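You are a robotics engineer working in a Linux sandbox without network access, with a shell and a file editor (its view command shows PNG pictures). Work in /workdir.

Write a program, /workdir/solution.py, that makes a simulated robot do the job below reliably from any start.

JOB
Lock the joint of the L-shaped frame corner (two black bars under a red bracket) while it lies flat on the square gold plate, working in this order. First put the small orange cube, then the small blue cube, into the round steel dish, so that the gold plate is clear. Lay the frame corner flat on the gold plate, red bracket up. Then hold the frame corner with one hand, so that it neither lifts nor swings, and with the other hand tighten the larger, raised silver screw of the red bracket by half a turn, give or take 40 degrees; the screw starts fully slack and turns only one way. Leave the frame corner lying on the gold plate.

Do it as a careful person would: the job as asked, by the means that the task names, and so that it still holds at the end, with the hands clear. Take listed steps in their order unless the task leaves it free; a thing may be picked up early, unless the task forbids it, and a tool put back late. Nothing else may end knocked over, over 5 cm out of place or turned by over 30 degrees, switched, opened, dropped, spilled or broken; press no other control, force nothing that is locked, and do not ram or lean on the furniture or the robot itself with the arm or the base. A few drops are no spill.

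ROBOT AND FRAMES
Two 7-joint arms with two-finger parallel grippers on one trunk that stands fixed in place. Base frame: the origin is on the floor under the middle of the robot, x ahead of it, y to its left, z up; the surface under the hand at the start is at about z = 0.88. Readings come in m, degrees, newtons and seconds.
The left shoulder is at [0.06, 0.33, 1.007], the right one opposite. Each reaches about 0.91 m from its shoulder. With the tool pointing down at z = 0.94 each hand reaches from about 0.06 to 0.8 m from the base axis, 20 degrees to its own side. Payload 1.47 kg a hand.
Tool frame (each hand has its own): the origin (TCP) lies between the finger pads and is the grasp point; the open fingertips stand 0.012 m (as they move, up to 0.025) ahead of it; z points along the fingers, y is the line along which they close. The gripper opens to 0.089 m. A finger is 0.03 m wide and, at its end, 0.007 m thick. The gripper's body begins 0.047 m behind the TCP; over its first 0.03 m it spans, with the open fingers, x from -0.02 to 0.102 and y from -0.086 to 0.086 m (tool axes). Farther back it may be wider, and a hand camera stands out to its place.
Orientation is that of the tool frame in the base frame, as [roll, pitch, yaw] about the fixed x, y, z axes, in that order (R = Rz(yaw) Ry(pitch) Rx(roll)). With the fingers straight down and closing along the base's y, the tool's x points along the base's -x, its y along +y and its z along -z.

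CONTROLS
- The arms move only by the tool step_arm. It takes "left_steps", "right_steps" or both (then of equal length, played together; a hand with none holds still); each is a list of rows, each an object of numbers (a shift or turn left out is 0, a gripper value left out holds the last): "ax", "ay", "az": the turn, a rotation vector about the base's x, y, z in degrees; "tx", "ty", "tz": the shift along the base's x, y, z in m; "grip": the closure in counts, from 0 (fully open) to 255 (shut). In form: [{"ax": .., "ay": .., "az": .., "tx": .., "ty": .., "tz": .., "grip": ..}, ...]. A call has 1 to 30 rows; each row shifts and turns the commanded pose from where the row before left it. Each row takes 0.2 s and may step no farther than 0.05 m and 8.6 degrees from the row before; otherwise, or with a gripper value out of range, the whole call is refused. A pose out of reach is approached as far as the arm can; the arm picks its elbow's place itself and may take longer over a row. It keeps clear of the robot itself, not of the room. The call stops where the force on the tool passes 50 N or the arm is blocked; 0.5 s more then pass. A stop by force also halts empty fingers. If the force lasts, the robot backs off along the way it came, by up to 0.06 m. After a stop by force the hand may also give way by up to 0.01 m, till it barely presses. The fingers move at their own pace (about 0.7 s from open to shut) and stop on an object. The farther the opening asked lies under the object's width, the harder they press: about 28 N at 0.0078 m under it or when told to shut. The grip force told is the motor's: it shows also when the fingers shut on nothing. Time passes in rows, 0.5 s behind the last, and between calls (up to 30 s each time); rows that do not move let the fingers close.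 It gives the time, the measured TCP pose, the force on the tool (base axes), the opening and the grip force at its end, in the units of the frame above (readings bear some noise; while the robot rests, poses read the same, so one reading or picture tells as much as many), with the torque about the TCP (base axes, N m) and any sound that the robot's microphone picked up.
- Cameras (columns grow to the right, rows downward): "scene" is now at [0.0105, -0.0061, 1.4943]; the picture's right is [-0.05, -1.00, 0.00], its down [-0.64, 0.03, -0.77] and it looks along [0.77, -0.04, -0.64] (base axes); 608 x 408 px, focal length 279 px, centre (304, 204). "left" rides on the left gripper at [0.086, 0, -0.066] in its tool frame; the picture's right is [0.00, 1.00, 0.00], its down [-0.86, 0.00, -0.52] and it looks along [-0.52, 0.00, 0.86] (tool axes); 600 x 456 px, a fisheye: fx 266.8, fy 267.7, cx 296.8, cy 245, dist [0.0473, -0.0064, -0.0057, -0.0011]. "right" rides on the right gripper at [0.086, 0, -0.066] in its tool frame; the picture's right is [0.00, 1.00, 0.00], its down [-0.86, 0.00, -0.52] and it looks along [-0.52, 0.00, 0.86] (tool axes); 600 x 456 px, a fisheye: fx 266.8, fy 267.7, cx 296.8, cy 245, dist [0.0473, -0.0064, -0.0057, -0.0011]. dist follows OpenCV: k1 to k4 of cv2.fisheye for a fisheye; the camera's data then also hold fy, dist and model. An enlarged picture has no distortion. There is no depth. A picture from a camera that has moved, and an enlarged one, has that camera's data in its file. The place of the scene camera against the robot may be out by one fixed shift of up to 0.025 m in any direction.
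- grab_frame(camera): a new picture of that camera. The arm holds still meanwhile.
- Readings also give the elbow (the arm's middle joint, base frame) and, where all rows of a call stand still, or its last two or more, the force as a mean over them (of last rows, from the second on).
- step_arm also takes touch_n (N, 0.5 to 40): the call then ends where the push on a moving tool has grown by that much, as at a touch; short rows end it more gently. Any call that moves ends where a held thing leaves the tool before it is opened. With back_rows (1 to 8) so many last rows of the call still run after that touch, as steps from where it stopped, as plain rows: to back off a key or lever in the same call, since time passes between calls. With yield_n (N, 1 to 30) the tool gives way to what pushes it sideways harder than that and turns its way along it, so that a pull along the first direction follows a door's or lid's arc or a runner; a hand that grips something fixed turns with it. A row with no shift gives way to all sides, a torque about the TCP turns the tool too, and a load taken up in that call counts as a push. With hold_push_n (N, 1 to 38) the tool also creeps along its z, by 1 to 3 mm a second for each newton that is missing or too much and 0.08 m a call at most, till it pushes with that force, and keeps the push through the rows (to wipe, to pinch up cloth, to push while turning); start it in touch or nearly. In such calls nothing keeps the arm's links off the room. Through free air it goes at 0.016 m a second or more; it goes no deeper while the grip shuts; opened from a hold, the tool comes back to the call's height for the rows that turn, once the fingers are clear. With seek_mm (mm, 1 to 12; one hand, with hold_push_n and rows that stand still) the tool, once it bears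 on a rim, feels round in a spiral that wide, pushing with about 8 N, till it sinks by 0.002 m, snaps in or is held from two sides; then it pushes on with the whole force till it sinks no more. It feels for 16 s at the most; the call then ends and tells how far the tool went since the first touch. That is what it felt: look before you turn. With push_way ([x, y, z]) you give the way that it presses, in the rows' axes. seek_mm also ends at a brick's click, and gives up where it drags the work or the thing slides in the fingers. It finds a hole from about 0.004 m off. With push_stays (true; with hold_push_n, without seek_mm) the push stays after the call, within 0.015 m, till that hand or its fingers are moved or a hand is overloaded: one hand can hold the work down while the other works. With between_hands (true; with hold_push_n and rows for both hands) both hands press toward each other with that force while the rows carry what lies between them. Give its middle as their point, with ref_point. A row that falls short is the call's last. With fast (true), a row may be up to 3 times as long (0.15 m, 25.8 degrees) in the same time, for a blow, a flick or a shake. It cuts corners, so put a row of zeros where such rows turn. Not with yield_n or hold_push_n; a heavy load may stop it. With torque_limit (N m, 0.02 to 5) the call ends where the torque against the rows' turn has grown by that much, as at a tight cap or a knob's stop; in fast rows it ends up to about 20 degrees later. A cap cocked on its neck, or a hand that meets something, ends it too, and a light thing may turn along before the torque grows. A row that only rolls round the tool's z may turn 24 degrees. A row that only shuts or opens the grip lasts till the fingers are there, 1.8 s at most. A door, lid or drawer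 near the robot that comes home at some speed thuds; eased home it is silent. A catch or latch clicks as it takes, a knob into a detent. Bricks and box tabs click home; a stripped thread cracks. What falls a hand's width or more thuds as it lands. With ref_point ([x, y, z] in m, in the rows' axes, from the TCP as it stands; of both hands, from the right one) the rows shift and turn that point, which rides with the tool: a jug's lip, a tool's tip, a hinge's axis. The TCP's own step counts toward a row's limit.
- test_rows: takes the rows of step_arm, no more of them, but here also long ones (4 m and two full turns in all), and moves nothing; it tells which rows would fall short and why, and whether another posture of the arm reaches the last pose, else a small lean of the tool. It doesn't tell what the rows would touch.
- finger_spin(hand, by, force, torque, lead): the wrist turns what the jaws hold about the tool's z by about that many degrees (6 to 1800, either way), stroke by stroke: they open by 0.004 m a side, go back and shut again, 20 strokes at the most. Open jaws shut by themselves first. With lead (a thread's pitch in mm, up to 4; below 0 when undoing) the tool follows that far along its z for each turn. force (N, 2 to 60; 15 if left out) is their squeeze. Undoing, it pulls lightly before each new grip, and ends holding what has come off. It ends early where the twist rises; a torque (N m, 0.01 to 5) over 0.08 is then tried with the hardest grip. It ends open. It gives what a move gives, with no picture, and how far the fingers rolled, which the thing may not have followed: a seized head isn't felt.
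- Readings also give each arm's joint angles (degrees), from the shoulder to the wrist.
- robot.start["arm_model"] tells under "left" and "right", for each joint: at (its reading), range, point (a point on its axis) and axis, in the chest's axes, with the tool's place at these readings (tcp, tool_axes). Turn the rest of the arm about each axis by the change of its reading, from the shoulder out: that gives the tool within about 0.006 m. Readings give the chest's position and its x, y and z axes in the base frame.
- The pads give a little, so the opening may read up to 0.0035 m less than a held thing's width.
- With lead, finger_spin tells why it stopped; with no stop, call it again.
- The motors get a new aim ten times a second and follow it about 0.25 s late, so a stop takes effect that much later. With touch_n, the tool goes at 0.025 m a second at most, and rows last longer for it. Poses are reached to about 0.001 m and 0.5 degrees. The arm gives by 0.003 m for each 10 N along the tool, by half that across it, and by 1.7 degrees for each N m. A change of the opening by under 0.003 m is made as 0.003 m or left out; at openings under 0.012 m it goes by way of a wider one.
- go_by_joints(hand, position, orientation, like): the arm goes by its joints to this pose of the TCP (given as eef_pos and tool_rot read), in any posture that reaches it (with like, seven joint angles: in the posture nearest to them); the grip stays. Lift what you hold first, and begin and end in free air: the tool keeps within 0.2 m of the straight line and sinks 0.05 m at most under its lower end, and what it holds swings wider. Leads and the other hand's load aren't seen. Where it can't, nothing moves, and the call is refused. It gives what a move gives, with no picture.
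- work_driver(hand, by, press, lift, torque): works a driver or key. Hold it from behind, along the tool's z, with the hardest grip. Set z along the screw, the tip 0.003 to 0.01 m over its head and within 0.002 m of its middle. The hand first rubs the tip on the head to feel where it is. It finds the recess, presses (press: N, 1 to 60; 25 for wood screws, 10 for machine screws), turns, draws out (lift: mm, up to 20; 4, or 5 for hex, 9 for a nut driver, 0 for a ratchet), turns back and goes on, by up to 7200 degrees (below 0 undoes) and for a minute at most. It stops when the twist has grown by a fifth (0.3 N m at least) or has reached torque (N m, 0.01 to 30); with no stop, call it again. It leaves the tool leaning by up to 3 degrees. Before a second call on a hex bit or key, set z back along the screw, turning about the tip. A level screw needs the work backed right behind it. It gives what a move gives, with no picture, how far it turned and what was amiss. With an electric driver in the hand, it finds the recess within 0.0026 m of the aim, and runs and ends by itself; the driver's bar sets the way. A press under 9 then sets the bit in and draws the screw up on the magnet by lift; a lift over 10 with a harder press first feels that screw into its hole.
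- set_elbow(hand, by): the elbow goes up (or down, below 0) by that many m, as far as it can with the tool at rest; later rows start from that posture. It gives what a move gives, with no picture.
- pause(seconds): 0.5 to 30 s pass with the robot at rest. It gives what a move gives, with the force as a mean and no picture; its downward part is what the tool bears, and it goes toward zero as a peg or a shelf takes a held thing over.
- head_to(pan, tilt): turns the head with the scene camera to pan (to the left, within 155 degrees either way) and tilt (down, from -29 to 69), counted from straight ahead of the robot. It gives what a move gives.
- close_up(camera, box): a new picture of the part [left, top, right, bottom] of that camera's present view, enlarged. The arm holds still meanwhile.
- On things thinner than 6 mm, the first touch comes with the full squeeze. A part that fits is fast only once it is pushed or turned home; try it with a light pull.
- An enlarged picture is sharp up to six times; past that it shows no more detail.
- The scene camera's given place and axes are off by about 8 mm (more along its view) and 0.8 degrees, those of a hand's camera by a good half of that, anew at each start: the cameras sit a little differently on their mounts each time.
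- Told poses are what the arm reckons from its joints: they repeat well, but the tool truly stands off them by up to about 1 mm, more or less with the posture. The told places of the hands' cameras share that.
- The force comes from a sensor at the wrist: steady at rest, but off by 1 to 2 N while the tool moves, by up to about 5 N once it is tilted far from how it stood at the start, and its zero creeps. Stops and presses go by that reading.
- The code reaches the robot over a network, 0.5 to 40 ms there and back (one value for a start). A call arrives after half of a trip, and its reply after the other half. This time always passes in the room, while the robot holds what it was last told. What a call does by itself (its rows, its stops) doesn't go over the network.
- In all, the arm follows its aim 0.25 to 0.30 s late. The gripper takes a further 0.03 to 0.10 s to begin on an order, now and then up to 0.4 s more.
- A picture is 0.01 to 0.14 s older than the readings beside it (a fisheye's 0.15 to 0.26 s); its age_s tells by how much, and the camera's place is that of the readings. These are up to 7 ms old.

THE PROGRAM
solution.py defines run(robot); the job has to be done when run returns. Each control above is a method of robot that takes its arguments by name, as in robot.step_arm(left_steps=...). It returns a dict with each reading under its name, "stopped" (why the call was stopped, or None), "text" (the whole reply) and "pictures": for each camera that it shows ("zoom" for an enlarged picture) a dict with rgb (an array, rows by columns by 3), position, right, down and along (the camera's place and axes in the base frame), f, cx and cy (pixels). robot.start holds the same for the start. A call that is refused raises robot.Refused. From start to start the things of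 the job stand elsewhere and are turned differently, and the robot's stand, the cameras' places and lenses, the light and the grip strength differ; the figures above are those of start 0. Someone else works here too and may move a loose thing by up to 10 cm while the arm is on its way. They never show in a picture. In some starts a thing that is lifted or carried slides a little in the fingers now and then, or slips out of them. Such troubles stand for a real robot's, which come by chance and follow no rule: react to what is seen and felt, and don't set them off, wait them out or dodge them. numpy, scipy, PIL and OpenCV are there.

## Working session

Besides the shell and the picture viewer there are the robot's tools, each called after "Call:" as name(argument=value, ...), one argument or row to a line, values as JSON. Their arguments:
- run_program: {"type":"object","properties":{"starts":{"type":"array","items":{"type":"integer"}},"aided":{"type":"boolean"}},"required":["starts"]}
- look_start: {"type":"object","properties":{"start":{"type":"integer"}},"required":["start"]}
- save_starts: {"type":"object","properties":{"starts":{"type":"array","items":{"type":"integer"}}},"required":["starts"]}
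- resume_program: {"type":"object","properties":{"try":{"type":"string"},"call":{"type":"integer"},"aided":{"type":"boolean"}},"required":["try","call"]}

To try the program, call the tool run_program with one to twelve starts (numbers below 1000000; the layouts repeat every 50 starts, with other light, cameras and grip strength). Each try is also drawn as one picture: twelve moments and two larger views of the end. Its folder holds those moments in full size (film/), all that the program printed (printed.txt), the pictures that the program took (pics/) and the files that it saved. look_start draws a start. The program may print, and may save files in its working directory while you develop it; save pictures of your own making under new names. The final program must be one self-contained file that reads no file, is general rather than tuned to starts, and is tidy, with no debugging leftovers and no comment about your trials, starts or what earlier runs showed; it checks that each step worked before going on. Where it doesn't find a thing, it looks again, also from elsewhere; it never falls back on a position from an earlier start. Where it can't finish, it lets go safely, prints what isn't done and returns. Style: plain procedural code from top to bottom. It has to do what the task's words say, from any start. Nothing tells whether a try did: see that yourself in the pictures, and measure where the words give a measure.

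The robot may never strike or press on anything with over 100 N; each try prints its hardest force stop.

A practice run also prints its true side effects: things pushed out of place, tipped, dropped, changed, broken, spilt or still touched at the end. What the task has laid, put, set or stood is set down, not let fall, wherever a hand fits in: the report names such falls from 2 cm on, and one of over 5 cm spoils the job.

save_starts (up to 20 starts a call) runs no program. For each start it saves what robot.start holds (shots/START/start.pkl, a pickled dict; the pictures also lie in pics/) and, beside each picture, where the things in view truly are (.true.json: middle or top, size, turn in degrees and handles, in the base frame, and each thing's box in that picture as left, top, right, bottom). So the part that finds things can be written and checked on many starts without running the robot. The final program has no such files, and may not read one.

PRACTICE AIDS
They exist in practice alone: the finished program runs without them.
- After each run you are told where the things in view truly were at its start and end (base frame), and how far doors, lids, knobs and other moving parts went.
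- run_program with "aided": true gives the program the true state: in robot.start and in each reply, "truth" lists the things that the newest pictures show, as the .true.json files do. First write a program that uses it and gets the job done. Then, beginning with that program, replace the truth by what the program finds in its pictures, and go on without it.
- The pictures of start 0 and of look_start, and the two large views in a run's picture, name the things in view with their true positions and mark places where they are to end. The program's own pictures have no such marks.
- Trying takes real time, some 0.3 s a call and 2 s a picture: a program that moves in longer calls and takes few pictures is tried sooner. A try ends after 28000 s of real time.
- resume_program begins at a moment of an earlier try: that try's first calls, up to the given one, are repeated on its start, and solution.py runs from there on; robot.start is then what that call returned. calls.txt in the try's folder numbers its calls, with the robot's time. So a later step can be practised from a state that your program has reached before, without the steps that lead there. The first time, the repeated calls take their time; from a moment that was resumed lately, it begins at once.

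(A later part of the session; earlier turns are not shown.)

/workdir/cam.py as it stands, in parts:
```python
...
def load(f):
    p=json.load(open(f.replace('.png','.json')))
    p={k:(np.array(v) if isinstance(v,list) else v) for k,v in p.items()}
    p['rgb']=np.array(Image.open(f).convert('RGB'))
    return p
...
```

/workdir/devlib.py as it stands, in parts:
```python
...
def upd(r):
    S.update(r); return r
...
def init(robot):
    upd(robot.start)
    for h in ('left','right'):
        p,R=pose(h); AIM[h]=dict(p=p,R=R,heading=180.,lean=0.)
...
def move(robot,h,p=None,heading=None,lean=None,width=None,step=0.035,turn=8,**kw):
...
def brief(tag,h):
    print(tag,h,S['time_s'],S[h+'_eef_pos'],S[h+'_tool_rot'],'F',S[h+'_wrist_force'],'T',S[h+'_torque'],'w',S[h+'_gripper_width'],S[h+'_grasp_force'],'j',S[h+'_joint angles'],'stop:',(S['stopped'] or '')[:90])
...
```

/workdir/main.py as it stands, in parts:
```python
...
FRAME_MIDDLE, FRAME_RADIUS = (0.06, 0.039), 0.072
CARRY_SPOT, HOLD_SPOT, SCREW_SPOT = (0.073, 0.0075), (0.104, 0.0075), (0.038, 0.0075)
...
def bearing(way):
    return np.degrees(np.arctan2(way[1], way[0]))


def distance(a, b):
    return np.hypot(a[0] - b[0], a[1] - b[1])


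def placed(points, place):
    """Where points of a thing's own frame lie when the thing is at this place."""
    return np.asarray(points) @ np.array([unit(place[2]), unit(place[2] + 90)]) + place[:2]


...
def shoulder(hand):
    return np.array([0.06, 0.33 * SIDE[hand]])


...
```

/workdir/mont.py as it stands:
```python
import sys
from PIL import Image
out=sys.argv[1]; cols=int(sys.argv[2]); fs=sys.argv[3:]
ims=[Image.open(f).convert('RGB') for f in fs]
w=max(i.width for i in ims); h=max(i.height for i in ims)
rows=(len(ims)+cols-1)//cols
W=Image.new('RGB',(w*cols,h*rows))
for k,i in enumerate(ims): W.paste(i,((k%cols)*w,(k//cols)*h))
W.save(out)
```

View /workdir/start0/pics/000_scene.png

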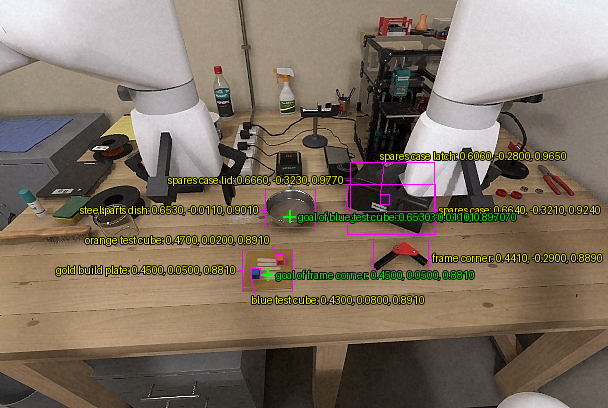

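```bash
cd /workdir; ls runs/004_start0 runs/004_start0/pics runs/006_start0/pics runs/007_start0/pics | head -150; cat runs/004_start0/printed.txt | cut -c1-260 | head -60
```

```text
runs/004_start0:
calls.txt
film
film.png
pics
printed.txt
solution.py

runs/004_start0/pics:
000_left.json
000_left.png
000_right.json
000_right.png
000_scene.json
000_scene.png
004_scene.json
004_scene.png
006_right.json
006_right.png
008_right.json
008_right.png
012_right.json
012_right.png
014_right.json
014_right.png
016_right.json
016_right.png
021_right.json
021_right.png
023_right.json
023_right.png
026_right.json
026_right.png
029_right.json
029_right.png
031_right.json
031_right.png
034_right.json
034_right.png
039_right.json
039_right.png
043_right.json
043_right.png
045_right.json
045_right.png
047_right.json
047_right.png
050_right.json
050_right.png
054_right.json
054_right.png
056_right.json
056_right.png
067_right.json
067_right.png
071_left.json
071_left.png
076_left.json
076_left.png
089_scene.json
089_scene.png
090_zoom.json
090_zoom.png
091_left.json
091_left.png
092_right.json
092_right.png

runs/006_start0/pics:
000_left.json
000_left.png
000_right.json
000_right.png
000_scene.json
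000_scene.png
004_scene.json
004_scene.png
006_right.json
006_right.png
008_right.json
008_right.png
013_right.json
013_right.png
020_right.json
020_right.png
022_right.json
022_right.png
024_right.json
024_right.png
029_right.json
029_right.png
035_right.json
035_right.png
039_right.json
039_right.png
041_right.json
041_right.png
043_right.json
043_right.png
053_right.json
053_right.png
057_left.json
057_left.png
062_left.json
062_left.png
074_scene.json
074_scene.png
075_zoom.json
075_zoom.png
076_left.json
076_left.png
077_right.json
077_right.png

runs/007_start0/pics:
065_right.json
065_right.png
067_right.json
067_right.png
068_zoom.json
068_zoom.png
071_right.json
071_right.png
072_zoom.json
072_zoom.png
074_right.json
074_right.png
075_zoom.json
075_zoom.png
080_right.json
080_right.png
081_zoom.json
081_zoom.png
083_right.json
083_right.png
084_zoom.json
084_zoom.png
087_right.json
087_right.png
088_zoom.json
088_zoom.png
090_right.json
090_right.png
091_zoom.json
091_zoom.png
093_right.json
093_right.png
094_zoom.json
094_zoom.png
097_right.json
park right 3.0 [0.2999, -0.3297, 1.1196] [-180.0, -0.3, 89.8] F [0.0, 0.3, 0.2] T [-0.05, 0.0, 0.0] w 0.0888 0.1 j [33.0, -48.3, -17.8, 127.9, -13.1, 98.8, -70.8] stop: 
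park left 6.0 [0.2996, 0.3309, 1.1204] [-179.9, -0.1, -89.9] F [-0.1, 0.2, 0.0] T [-0.02, -0.01, 0.01] w 0.0888 0.1 j [26.7, -47.1, -14.6, 128.0, -10.7, 98.0, -74.8] stop: 
hover right 9.3 [0.46, 0.0208, 0.9903] [180.0, -20.2, 0.2] F [0.0, 0.0, 0.1] T [0.02, -0.01, -0.03] w 0.05 0.0 j [21.5, 1.4, 24.8, 116.5, -19.8, 49.7, 57.2] stop: 
down right 12.2 [0.4607, 0.0206, 0.9111] [180.0, -20.1, 0.2] F [-0.1, 0.2, 0.3] T [0.0, 0.0, -0.05] w 0.05 0.0 j [22.1, 7.7, 23.6, 122.7, -27.9, 39.1, 65.0] stop: 
grip right 13.4 [0.4607, 0.0207, 0.9112] [180.0, -20.1, 0.2] F [-0.2, 0.2, 0.1] T [0.0, -0.02, -0.05] w 0.02 28.0 j [22.1, 7.7, 23.6, 122.7, -27.9, 39.0, 65.0] stop: 
lift right 14.4 [0.46, 0.0203, 0.9662] [180.0, -20.1, 0.3] F [0.0, 0.3, 0.0] T [-0.01, 0.01, -0.06] w 0.02 27.8 j [21.6, 2.9, 24.5, 118.8, -21.6, 46.3, 59.1] stop: 
over dish right 16.4 [0.6535, -0.0105, 0.9657] [-180.0, -20.2, 28.2] F [-0.1, 0.0, 0.1] T [0.0, -0.02, -0.04] w 0.02 28.1 j [9.7, 27.6, 23.0, 89.3, -14.8, 45.4, 8.8] stop: 
set right 19.8 [0.6537, -0.0099, 0.9238] [-180.0, -20.1, 28.2] F [0.2, 0.1, 0.9] T [-0.03, 0.02, -0.03] w 0.02 27.3 j [10.5, 30.0, 21.7, 92.5, -16.4, 40.0, 10.2] stop: stopped in row 14 (right hand): the force on the tool changed by as much as was asked; the
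open right 20.7 [0.6536, -0.0099, 0.9237] [-180.0, -20.1, 28.2] F [-0.2, 0.3, 0.3] T [-0.03, -0.03, -0.04] w 0.036 0.2 j [10.5, 30.0, 21.7, 92.5, -16.4, 40.0, 10.2] stop: 
{'name': 'orange test cube', 'centre': [0.662, -0.005, 0.904], 'size': [0.02, 0.02, 0.02], 'yaw': -62.0, 'tilt': 0, 'foot_top_z': [0.894, 0.914]}
hover right 24.2 [0.4188, 0.0794, 0.9906] [179.7, -20.3, 0.1] F [-0.1, 0.1, 0.4] T [0.01, 0.02, -0.05] w 0.05 0.0 j [29.6, 5.6, 25.8, 111.1, -23.7, 54.4, 67.4] stop: 
down right 27.1 [0.4207, 0.0793, 0.9116] [179.9, -19.8, 0.1] F [-0.1, 0.4, 0.3] T [-0.03, 0.01, -0.06] w 0.05 0.1 j [30.2, 11.5, 24.2, 117.2, -30.3, 44.2, 73.9] stop: 
grip right 28.3 [0.4206, 0.0793, 0.9116] [179.9, -19.8, 0.1] F [-0.1, 0.5, 0.4] T [-0.04, 0.01, -0.06] w 0.02 27.6 j [30.2, 11.5, 24.3, 117.2, -30.3, 44.1, 73.9] stop: 
lift right 29.3 [0.42, 0.0795, 0.9664] [179.9, -19.8, 0.1] F [0.1, 0.5, 0.2] T [-0.05, 0.02, -0.07] w 0.02 27.9 j [29.7, 7.2, 25.4, 113.2, -24.9, 51.2, 68.7] stop: 
over dish right 32.2 [0.6175, -0.0292, 0.9671] [179.9, -20.0, 28.3] F [0.0, 0.3, 0.2] T [-0.02, 0.0, -0.04] w 0.02 28.2 j [9.7, 19.1, 21.1, 100.7, -10.4, 41.8, 6.8] stop: 
set right 35.5 [0.6176, -0.0283, 0.9242] [179.9, -20.0, 28.3] F [0.0, 0.4, 0.5] T [-0.03, -0.02, -0.04] w 0.02 27.5 j [10.5, 21.9, 19.9, 103.9, -12.3, 35.9, 8.2] stop: stopped in row 14 (right hand): the force on the tool changed by as much as was asked; the
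open right 37.4 [0.6178, -0.0294, 0.9241] [-180.0, -20.0, 28.3] F [-0.1, 0.3, 0.1] T [-0.01, -0.02, -0.04] w 0.036 0.1 j [10.4, 21.8, 19.9, 104.0, -12.2, 35.8, 8.1] stop: 
{'name': 'blue test cube', 'centre': [0.626, -0.023, 0.904], 'size': [0.02, 0.02, 0.02], 'yaw': -62.0, 'tilt': 0, 'foot_top_z': [0.894, 0.914]}
hover right 44.1 [0.4604, -0.264, 0.9953] [-179.7, -0.1, 124.4] F [0.2, 0.2, 0.5] T [-0.02, 0.01, -0.01] w 0.05 0.1 j [11.4, -13.0, -1.9, 125.9, -0.5, 67.4, -114.6] stop: 
hover right 45.1 [0.4607, -0.2632, 0.9456] [-179.8, 0.0, 124.4] F [0.2, 0.4, 0.5] T [-0.06, 0.03, 0.0] w 0.05 0.0 j [11.5, -10.5, -1.9, 131.9, -0.5, 58.8, -114.5] stop: 
hover right 46.0 [0.46, -0.2634, 0.9347] [-179.8, 0.0, 124.4] F [0.0, 0.5, 0.2] T [-0.06, 0.0, 0.0] w 0.05 0.0 j [11.5, -9.9, -1.9, 133.1, -0.5, 57.0, -114.5] stop: 
down right 47.7 [0.4602, -0.2635, 0.907] [-179.8, 0.0, 124.4] F [0.0, 0.2, 0.2] T [-0.03, 0.0, 0.01] w 0.05 0.0 j [11.5, -7.7, -2.0, 135.8, -0.4, 52.0, -114.6] stop: 
grip right 48.9 [0.4601, -0.2635, 0.907] [-179.9, 0.0, 124.4] F [-0.1, 0.4, 0.1] T [-0.03, -0.02, 0.01] w 0.0148 27.4 j [11.5, -7.7, -2.0, 135.8, -0.4, 52.0, -114.6] stop: 
lift right 50.8 [0.46, -0.2636, 0.927] [-179.8, 0.0, 124.4] F [0.3, 0.3, 0.0] T [-0.03, 0.04, 0.01] w 0.0 23.0 j [11.5, -9.4, -2.0, 133.9, -0.5, 55.6, -114.6] stop: 
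{'name': 'frame corner', 'centre': [0.439, -0.29, 0.889], 'size': [0.12, 0.078, 0.019], 'yaw': 124.0, 'tilt': 0, 'foot_top_z': [0.88, 0.899]}
SHORT right [0.438  0.0815 0.9285] 180 0 [ 0.4599 -0.2632  0.9273] time_s: 51.2
left_eef_pos: [0.2997, 0.3307, 1.1205]
left_tool_rot: [-179.9, 0.0, -90.1]
left_wrist_force: [-0.1, 0.2, -0.1]
left_torque: [-0.03, -0.02, 0.0]
left_gripper_width: 0.0888
left_grasp_force: 0.2
left_joint angles: [26.7, -47.0, -14.5, 127.9, -10.7, 98.0, -74.9]
left_elbow: [-0.0951, 0.423, 1.2439]
right_eef_pos: [0.4599, -0.2632, 0.9273]
right_tool_rot: [-179.8, 0.0, 124.3]
right_wrist_force: [0.2, 0.5, 0.1]
right_torque: [-0.06, 0.04, 0.0]
right_gripper_width: 0.0
right_grasp_force: 22.7
right_joint angles: [11.5, -9.4, -1.9, 133.9, -0.5, 55.6, -114.5]
right_elbow: [0.0641, -0.3311
over right 51.2 [0.4599, -0.2632, 0.9273] [-179.8, 0.0, 124.3] F [0.2, 0.5, 0.1] T [-0.06, 0.04, 0.0] w 0.0 22.7 j [11.5, -9.4, -1.9, 133.9, -0.5, 55.6, -114.5] stop: stopped in row 1 (right hand): the held thing left the tool; the commanded pose is now the
{'name': 'frame corner', 'centre': [0.439, -0.29, 0.889], 'size': [0.12, 0.078, 0.019], 'yaw': 124.0, 'tilt': 0, 'foot_top_z': [0.88, 0.899]}
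set right 76.0 [0.4385, 0.0672, 0.9053] [-179.8, 0.0, 124.4] F [-0.4, 0.5, 0.0] T [-0.06, -0.06, 0.0] w 0.0 22.0 j [31.8, 19.0, 16.4, 103.7, -6.2, 58.4, -73.8] stop: stopped in row 22 (right hand): the force on the tool changed by as much as was asked; the
{'name': 'frame corner', 'centre': [0.439, -0.29, 0.889], 'size': [0.12, 0.078, 0.019], 'yaw': 124.0, 'tilt': 0, 'foot_top_z': [0.88, 0.899]} {'name': 'frame corner screw', 'centre': [0.479, -0.291, 0.902], 'moves': 'turns', 'axis': [0.0, 0.0, -1.0], 'pivot': 
hover left 86.7 [0.433, -0.2243, 0.9826] [-180.0, 34.7, 124.0] F [-0.1, 0.2, -0.4] T [-0.06, -0.04, 0.01] w 0.04 0.0 j [47.0, 17.8, 9.6, 106.6, -6.8, 21.2, -175.2] stop: 
down left 89.5 [0.433, -0.2245, 0.9116] [-179.9, 34.8, 124.1] F [-0.3, -0.1, -0.3] T [-0.01, -0.05, 0.04] w 0.04 0.1 j [38.7, 24.9, 17.1, 109.7, -23.1, 12.4, -162.7] stop: 
grip left 90.7 [0.4329, -0.2246, 0.9118] [-179.8, 34.8, 124.1] F [-0.3, 0.3, -0.3] T [-0.06, -0.07, 0.0] w 0.0152 27.7 j [38.7, 24.9, 17.2, 109.7, -23.0, 12.4, -162.8] stop: 
{'name': 'frame corner', 'centre': [0.439, -0.29, 0.89], 'size': [0.12, 0.078, 0.019], 'yaw': 124.0, 'tilt': 0, 'foot_top_z': [0.88, 0.899]} {'name': 'frame corner screw', 'centre': [0.477, -0.29, 0.902], 'moves': 'turns', 'axis': [0.0, 0.0, -1.0], 'pivot': [0
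near right 92.8 [0.5171, -0.2902, 0.9592] [-179.9, 0.3, 0.2] F [-0.7, 0.5, -0.2] T [-0.05, -0.1, -0.01] w 0.022 0.1 j [14.2, -1.3, -9.1, 119.7, -0.1, 61.9, 4.9] stop: 
0.96 0 every row is in reach
0.96 45 every row is in reach
0.96 90 every row is in reach
0.96 -45 every row is in reach
0.96 -90 every row is in reach
0.926 0 every row is in reach
0.926 45 every row is in reach
0.926 90 every row is in reach
0.926 -45 every row is in reach
```

```bash
cd /workdir; P=runs/006_start0/pics; python3 mont.py /tmp/m1.png 3 $P/008_right.png $P/013_right.png $P/020_right.png $P/029_right.png $P/035_right.png $P/041_right.png $P/053_right.png $P/062_left.png $P/077_right.png; P=runs/007_start0/pics; python3 mont.py /tmp/m2.png 4 $P/068_zoom.png $P/072_zoom.png $P/075_zoom.png $P/081_zoom.png $P/084_zoom.png $P/088_zoom.png $P/091_zoom.png $P/094_zoom.png; ls $P
```

```text
065_right.json
065_right.png
067_right.json
067_right.png
068_zoom.json
068_zoom.png
071_right.json
071_right.png
072_zoom.json
072_zoom.png
074_right.json
074_right.png
075_zoom.json
075_zoom.png
080_right.json
080_right.png
081_zoom.json
081_zoom.png
083_right.json
083_right.png
084_zoom.json
084_zoom.png
087_right.json
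087_right.png
088_zoom.json
088_zoom.png
090_right.json
090_right.png
091_zoom.json
091_zoom.png
093_right.json
093_right.png
094_zoom.json
094_zoom.png
097_right.json
097_right.png
098_zoom.json
098_zoom.png
100_right.json
100_right.png
101_zoom.json
101_zoom.png
103_right.json
103_right.png
104_zoom.json
104_zoom.png
107_right.json
107_right.png
108_zoom.json
108_zoom.png
110_right.json
110_right.png
111_zoom.json
111_zoom.png
113_right.json
113_right.png
114_zoom.json
114_zoom.png
115_scene.json
115_scene.png
116_zoom.json
116_zoom.png
119_right.json
119_right.png
120_zoom.json
120_zoom.png
```

View /tmp/m1.png

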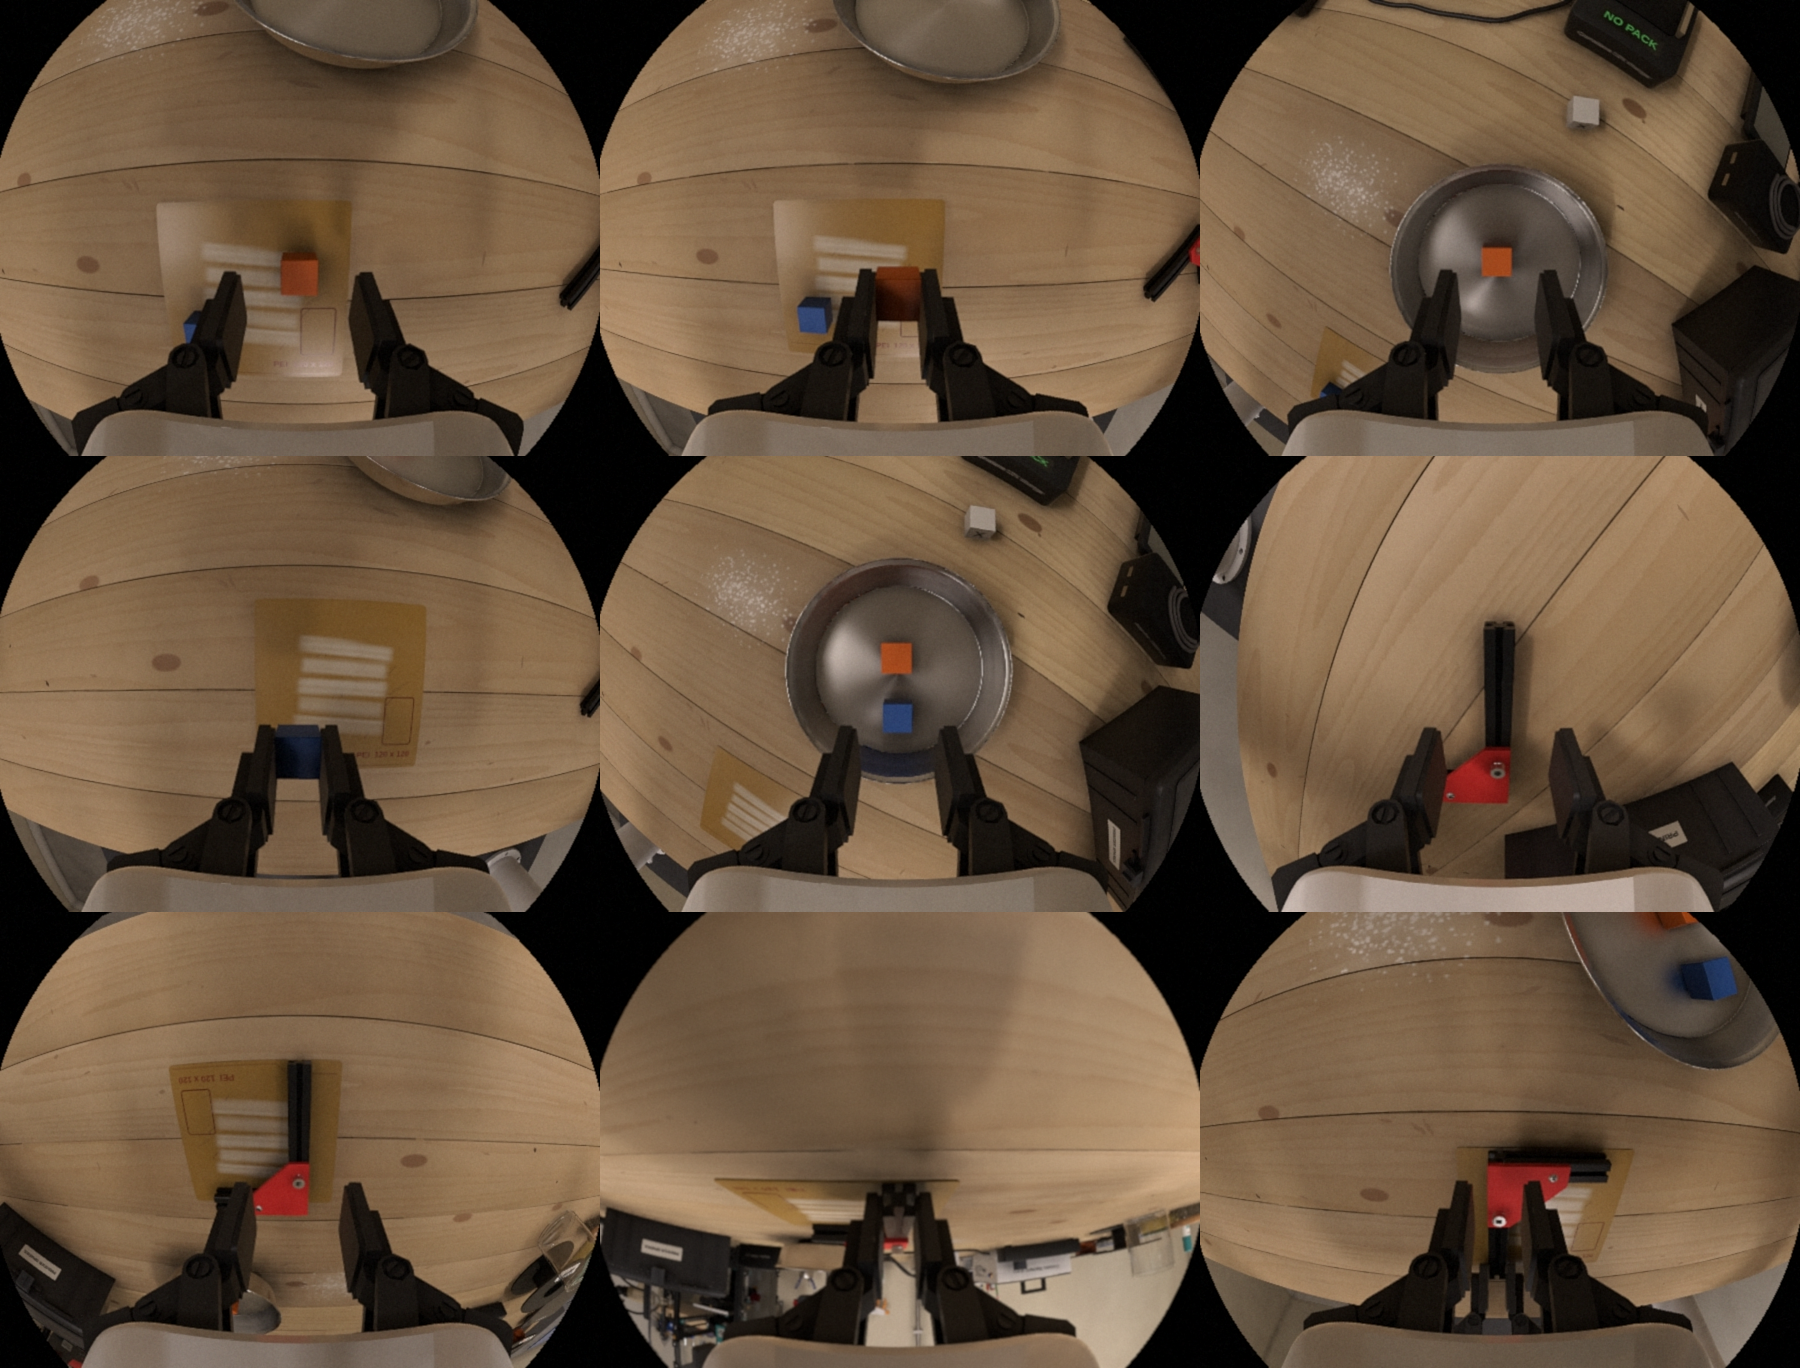

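View /tmp/m2.png

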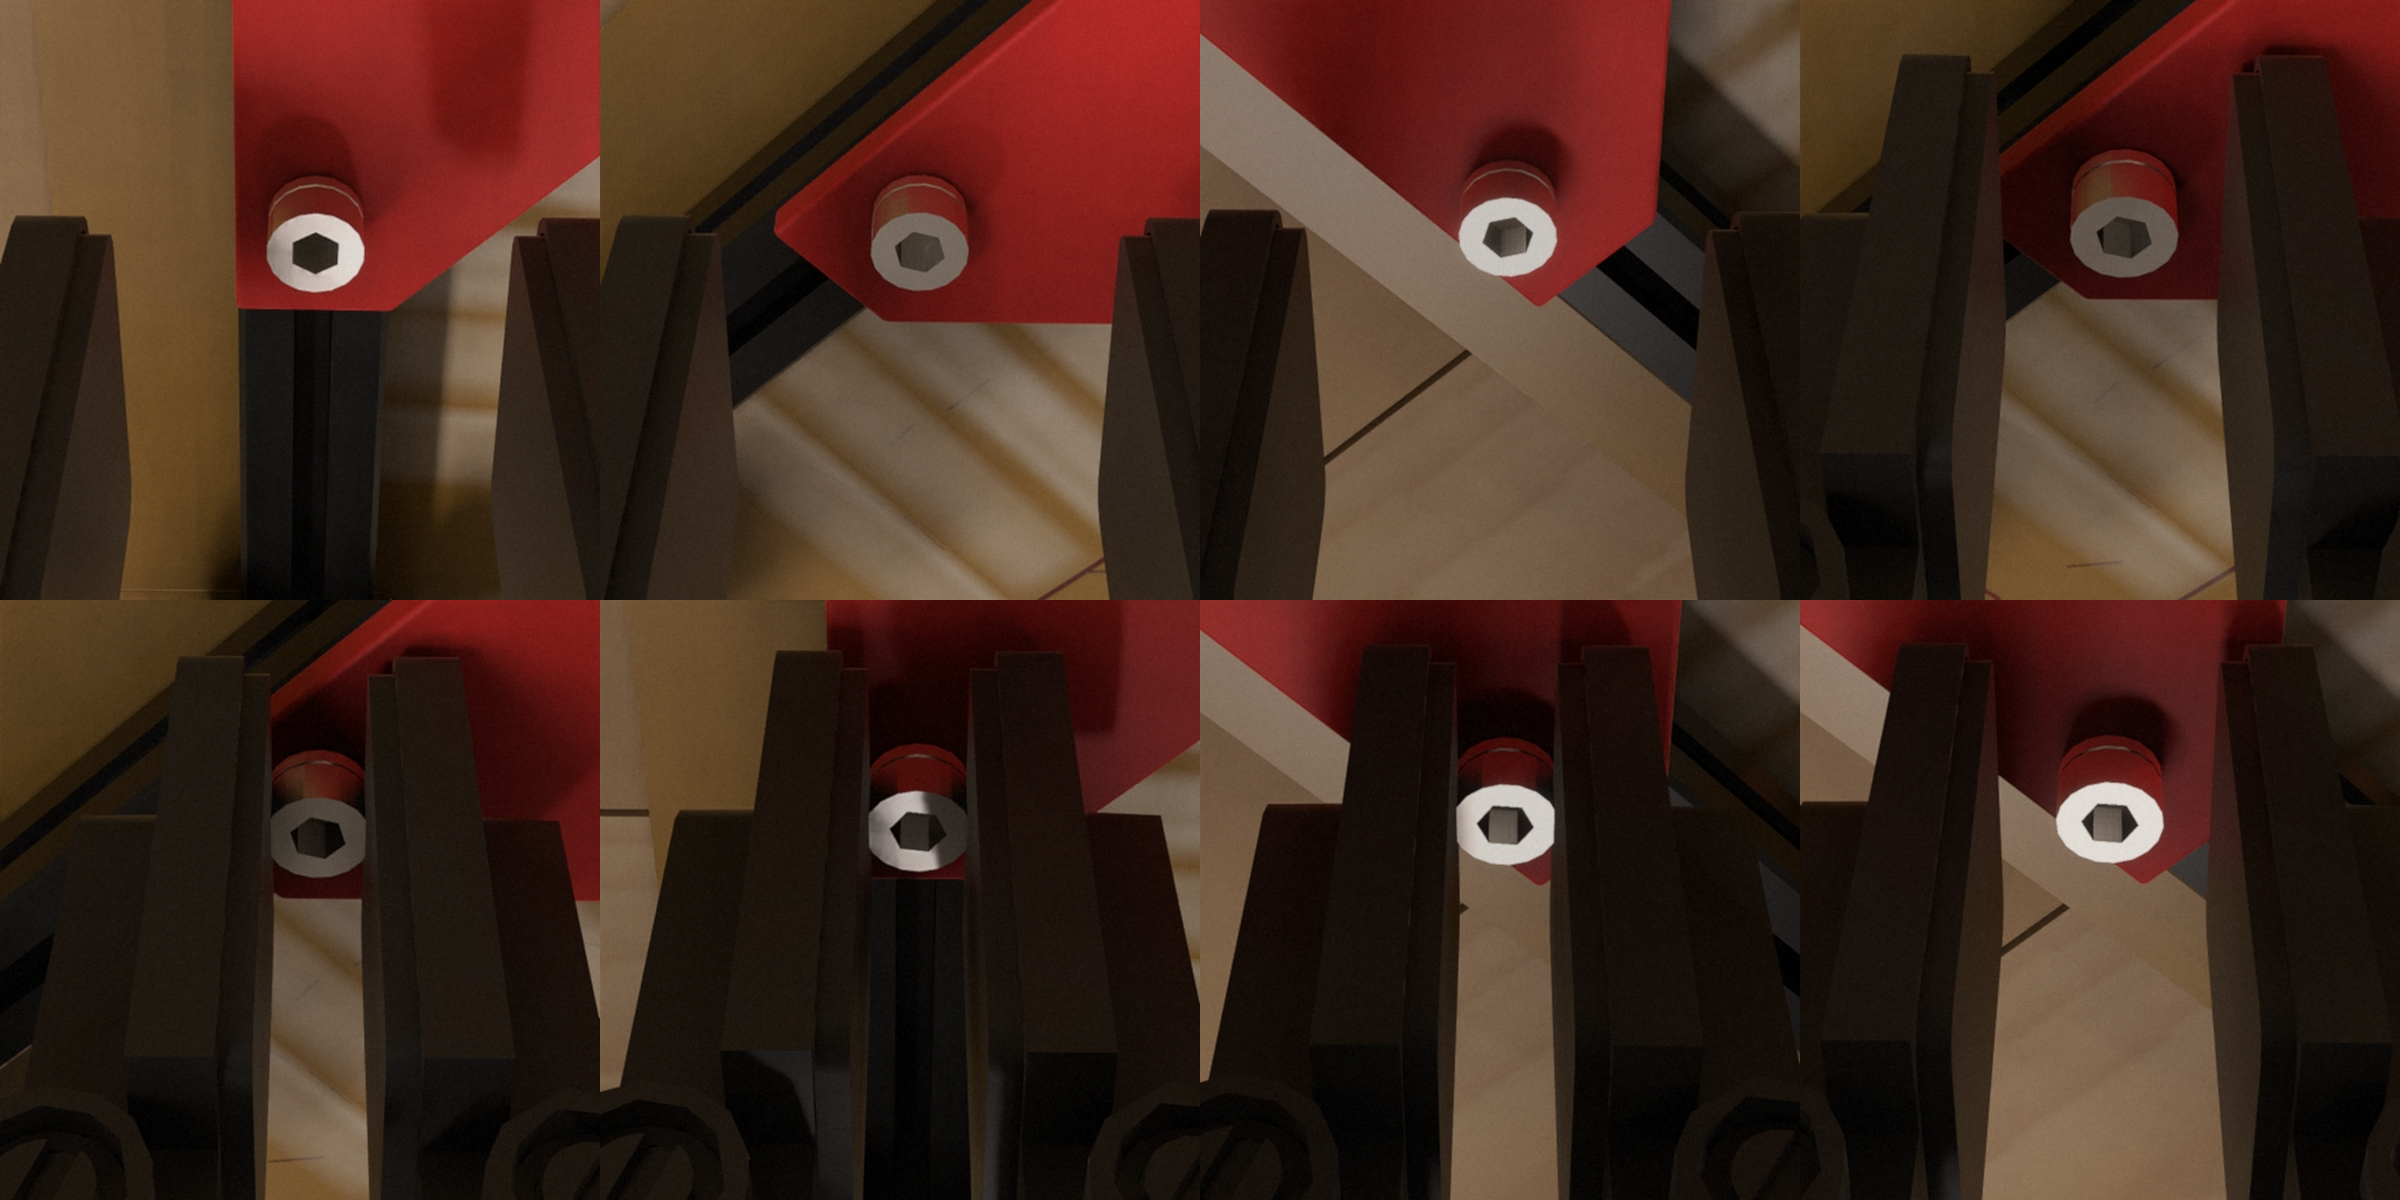

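```bash
cd /workdir; cat > exp2.py <<'EOF'
def run(robot):
    init(robot)
    h='right'
    move(robot,h,[0.5,-0.1,1.1],heading=20); brief('a',h)
    r=upd(robot.step_arm(right_steps=[dict(tx=0.035)]*12)); brief('far',h); print(r['stopped']); print(r['text'][-500:]); print([k for k in r])
    r=upd(robot.step_arm(right_steps=[dict(tx=-0.035)]*6)); brief('back',h); print(r['stopped']); print(r['text'][-300:])
    r=upd(robot.step_arm(right_steps=[dict(tx=-0.035)]*3)); brief('back',h)
    for k in range(3):
        r=upd(robot.step_arm(right_steps=[dict(tz=-0.0007)])); brief('small',h)
    r=upd(robot.step_arm(right_steps=[dict(az=-8)]*30)); brief('twist',h); print(r['stopped']); print(r['text'][-500:])
    r=upd(robot.step_arm(right_steps=[dict(az=8)]*15)); brief('untwist',h); print(r['stopped']); print(r['text'][-300:])
    r=robot.test_rows(right_steps=[dict(tx=0.1)]); print(r)
    r=robot.test_rows(right_steps=[dict(tx=0.6)]); print(r)
    print([ (j['range']) for j in robot.start['arm_model']['right']['joints']] if 'joints' in robot.start['arm_model']['right'] else robot.start['arm_model']['right'])
EOF
cat devlib.py exp2.py > solution.py
python3 - <<'EOF'
import json,pickle,numpy as np
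from main import *
for s in range(20):
    d=pickle.load(open(f'shots/{s}/start.pkl','rb'))
    T={t['name']:t for t in json.load(open(f'shots/{s}/pics/000_scene.true.json'))['things'] if 'centre' in t}
    f=T['frame corner']; c=T['spares case']; di=T['steel parts dish']; pl=T['gold build plate']
    o=np.array(f['centre'][:2])-placed(FRAME_MIDDLE,[0,0,f['yaw']])
    g=placed(CARRY_SPOT,[*o,f['yaw']])
    q=placed(g-np.array(c['centre'][:2]),[0,0,-c['yaw']]); dd=np.hypot(*np.maximum(np.abs(q)-np.array(c['size'][:2])/2,0))
    print(s,'frame',f['centre'][:2],f['yaw'],'grasp-case %.3f'%dd,'frame-dish %.3f'%distance(f['centre'],di['centre']),'frame-plate %.3f'%distance(f['centre'],pl['centre']),'dish',di['centre'][:2],'plate',pl['centre'][:2],'b %.0f'%bearing(g-shoulder('right')),'| L',np.round(d['left_eef_pos'],2),'R',np.round(d['right_eef_pos'],2))
print(c, di, sorted(T))
EOF
```

```text
0 frame [0.441, -0.29] 124.0 grasp-case 0.134 frame-dish 0.350 frame-plate 0.340 dish [0.653, -0.011] plate [0.45, 0.05] b 10 | L [0.37 0.13 1.19] R [ 0.32 -0.23  1.18]
1 frame [0.356, -0.202] -155.0 grasp-case 0.316 frame-dish 0.292 frame-plate 0.223 dish [0.621, -0.079] plate [0.45, 0.0] b 29 | L [0.38 0.11 1.24] R [ 0.32 -0.23  1.15]
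2 frame [0.28, -0.145] 26.0 grasp-case 0.302 frame-dish 0.313 frame-plate 0.188 dish [0.569, -0.026] plate [0.4, 0.0] b 33 | L [0.38 0.11 1.22] R [ 0.33 -0.2   1.2 ]Traceback (most recent call last):
  File "<stdin>", line 6, in <module>
KeyError: 'spares case'
```

Call:
run_program(
  starts=[0],
  aided=true,
)

```text
start 0: the program ran to its end; ended at 23 s after 11 calls; force stops 0; side effects: none; picture: runs/008_start0/film.png
truly, at the start (base frame, m): orange test cube middle [0.47, 0.02, 0.891], turned -90.0 degrees; steel parts dish middle [0.653, -0.011, 0.901], turned 167.0 degrees; blue test cube middle [0.43, 0.08, 0.891], turned -90.0 degrees; frame corner middle [0.441, -0.29, 0.889], turned 124.0 degrees; gold build plate top [0.45, 0.05, 0.881], turned -90.0 degrees; gold build plate middle [0.45, 0.05, 0.881], turned -90.0 degrees; spares case latch middle [0.606, -0.28, 0.965], slid to 0.0 (shut 0.0, open 0.026); spares case lid middle [0.666, -0.323, 0.977], turned to -0.0 degrees (shut 0.0, open 96.0); spares case middle [0.664, -0.321, 0.924], turned -125.0 degrees
truly, at the end (base frame, m): orange test cube middle [0.47, 0.02, 0.891], turned -90.0 degrees; steel parts dish middle [0.653, -0.011, 0.901], turned 167.0 degrees; blue test cube middle [0.43, 0.08, 0.891], turned -90.0 degrees; frame corner middle [0.441, -0.29, 0.889], turned 124.0 degrees; gold build plate top [0.45, 0.05, 0.881], turned -90.0 degrees; frame corner screw middle [0.479, -0.291, 0.902], turned to 0.0 degrees (shut 0.0, open 1440.0); gold build plate middle [0.45, 0.05, 0.881], turned -90.0 degrees; spares case latch middle [0.606, -0.28, 0.965], slid to 0.0 (shut 0.0, open 0.026); spares case lid middle [0.666, -0.323, 0.977], turned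 to -0.0 degrees (shut 0.0, open 96.0); spares case middle [0.664, -0.321, 0.924], turned -125.0 degrees
truly, parts that move: spares case latch slides from 0 (shut) to 26 (open) mm: 0 at the start, 0 to 0 on the way, 0 at the end; spares case lid turns from 0 (shut) to 96 (open) degrees: -0 at the start, -0 to -0 on the way, -0 at the end; side camera turns from -40 (shut) to 40 (open) degrees: -0 at the start, -0 to -0 on the way, -0 at the end; frame corner screw turns from 0 (shut) to 1440 (open) degrees: 0 at the start, 0 to 0 on the way, 0 at the end
 0.968]}], 'pictures': {}}
{'stopped': None, 'text': 'right hand would fall short: row 1 (row 1: the arm is stretched; short by 0.286 m and 0.0 degrees; no clear posture reaches the last pose from here)', 'right hand would fall short': 'row 1 (row 1: the arm is stretched; short by 0.286 m and 0.0 degrees; no clear posture reaches the last pose from here)', 'truth': [{'name': 'orange test cube', 'centre': [0.47, 0.02, 0.891], 'size': [0.02, 0.02, 0.02], 'yaw': -90.0, 'tilt': 0, 'foot_top_z': [0.881, 0.901]}, {'name': 'steel parts dish', 'centre': [0.653, -0.011, 0.901], 'size': [0.15, 0.146, 0.042], 'yaw': 167.0, 'tilt': 0, 'foot_top_z': [0.88, 0.922]}, {'name': 'blue test cube', 'centre': [0.43, 0.08, 0.891], 'size': [0.02, 0.02, 0.02], 'yaw': -90.0, 'tilt': 0, 'foot_top_z': [0.881, 0.901]}, {'name': 'frame corner', 'centre': [0.441, -0.29, 0.889], 'size': [0.12, 0.078, 0.019], 'yaw': 124.0, 'tilt': 0, 'foot_top_z': [0.88, 0.899]}, {'name': 'gold build plate', 'top': [0.45, 0.05, 0.881], 'size': [0.11, 0.11], 'yaw': -90.0}, {'name': 'gold build plate', 'centre': [0.45, 0.05, 0.881], 'size': [0.122, 0.122, 0.001], 'yaw': -90.0, 'tilt': 0, 'foot_top_z': [0.88, 0.881]}, {'name': 'spares case latch', 'centre': [0.606, -0.28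, 0.965], 'handles': [[0.602, -0.277, 0.965]], 'moves': 'slides', 'axis': [-0.58, -0.82, 0.0], 'now': 0.0, 'shut_open': [0.0, 0.026]}, {'name': 'spares case lid', 'centre': [0.666, -0.323, 0.977], 'handles': [[0.643, -0.233, 0.974]], 'moves': 'turns', 'axis': [0.58, 0.82, 0.0], 'pivot': [0.721, -0.361, 0.968], 'now': -0.0, 'shut_open': [0.0, 96.0]}, {'name': 'spares case', 'centre': [0.664, -0.321, 0.924], 'size': [0.23, 0.134, 0.088], 'yaw': -125.0, 'tilt': 0, 'foot_top_z': [0.88, 0.968]}], 'pictures': {}}
{'at': [67.03, -38.44, -24.73, 109.39, -15.67, 105.85, -137.14], 'range': [[-175.0, 175.0], [-116.0, 118.0], [-175.0, 175.0], [-3.0, 181.0], [-175.0, 175.0], [-95.0, 178.0], [-175.0, 175.0]], 'point': [[0.06, -0.33, 0.0], [0.06, -0.33, 0.0], [-0.0111, -0.4977, 0.2295], [0.0237, -0.4719, 0.2591], [0.2648, -0.2771, 0.4243], [0.2648, -0.2771, 0.4243], [0.3204, -0.2255, 0.3272]], 'axis': [[0.0, 0.0, 1.0], [-0.9207, 0.3902, 0.0], [-0.2426, -0.5724, 0.7833], [-0.7084, 0.6562, 0.2601], [0.7058, 0.6539, 0.2726], [-0.6797, 0.7335, 0.0003], [-0.0007, -0.0002, -1.0]], 'slides': [False, False, False, False, False, False, False], 'tcp': [0.3203, -0.2255, 0.1774], 'tool_axes': [[-1.0, 0.0007, 0.0007], [0.0007, 1.0, -0.0002], [-0.0007, -0.0002, -1.0]]}
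```

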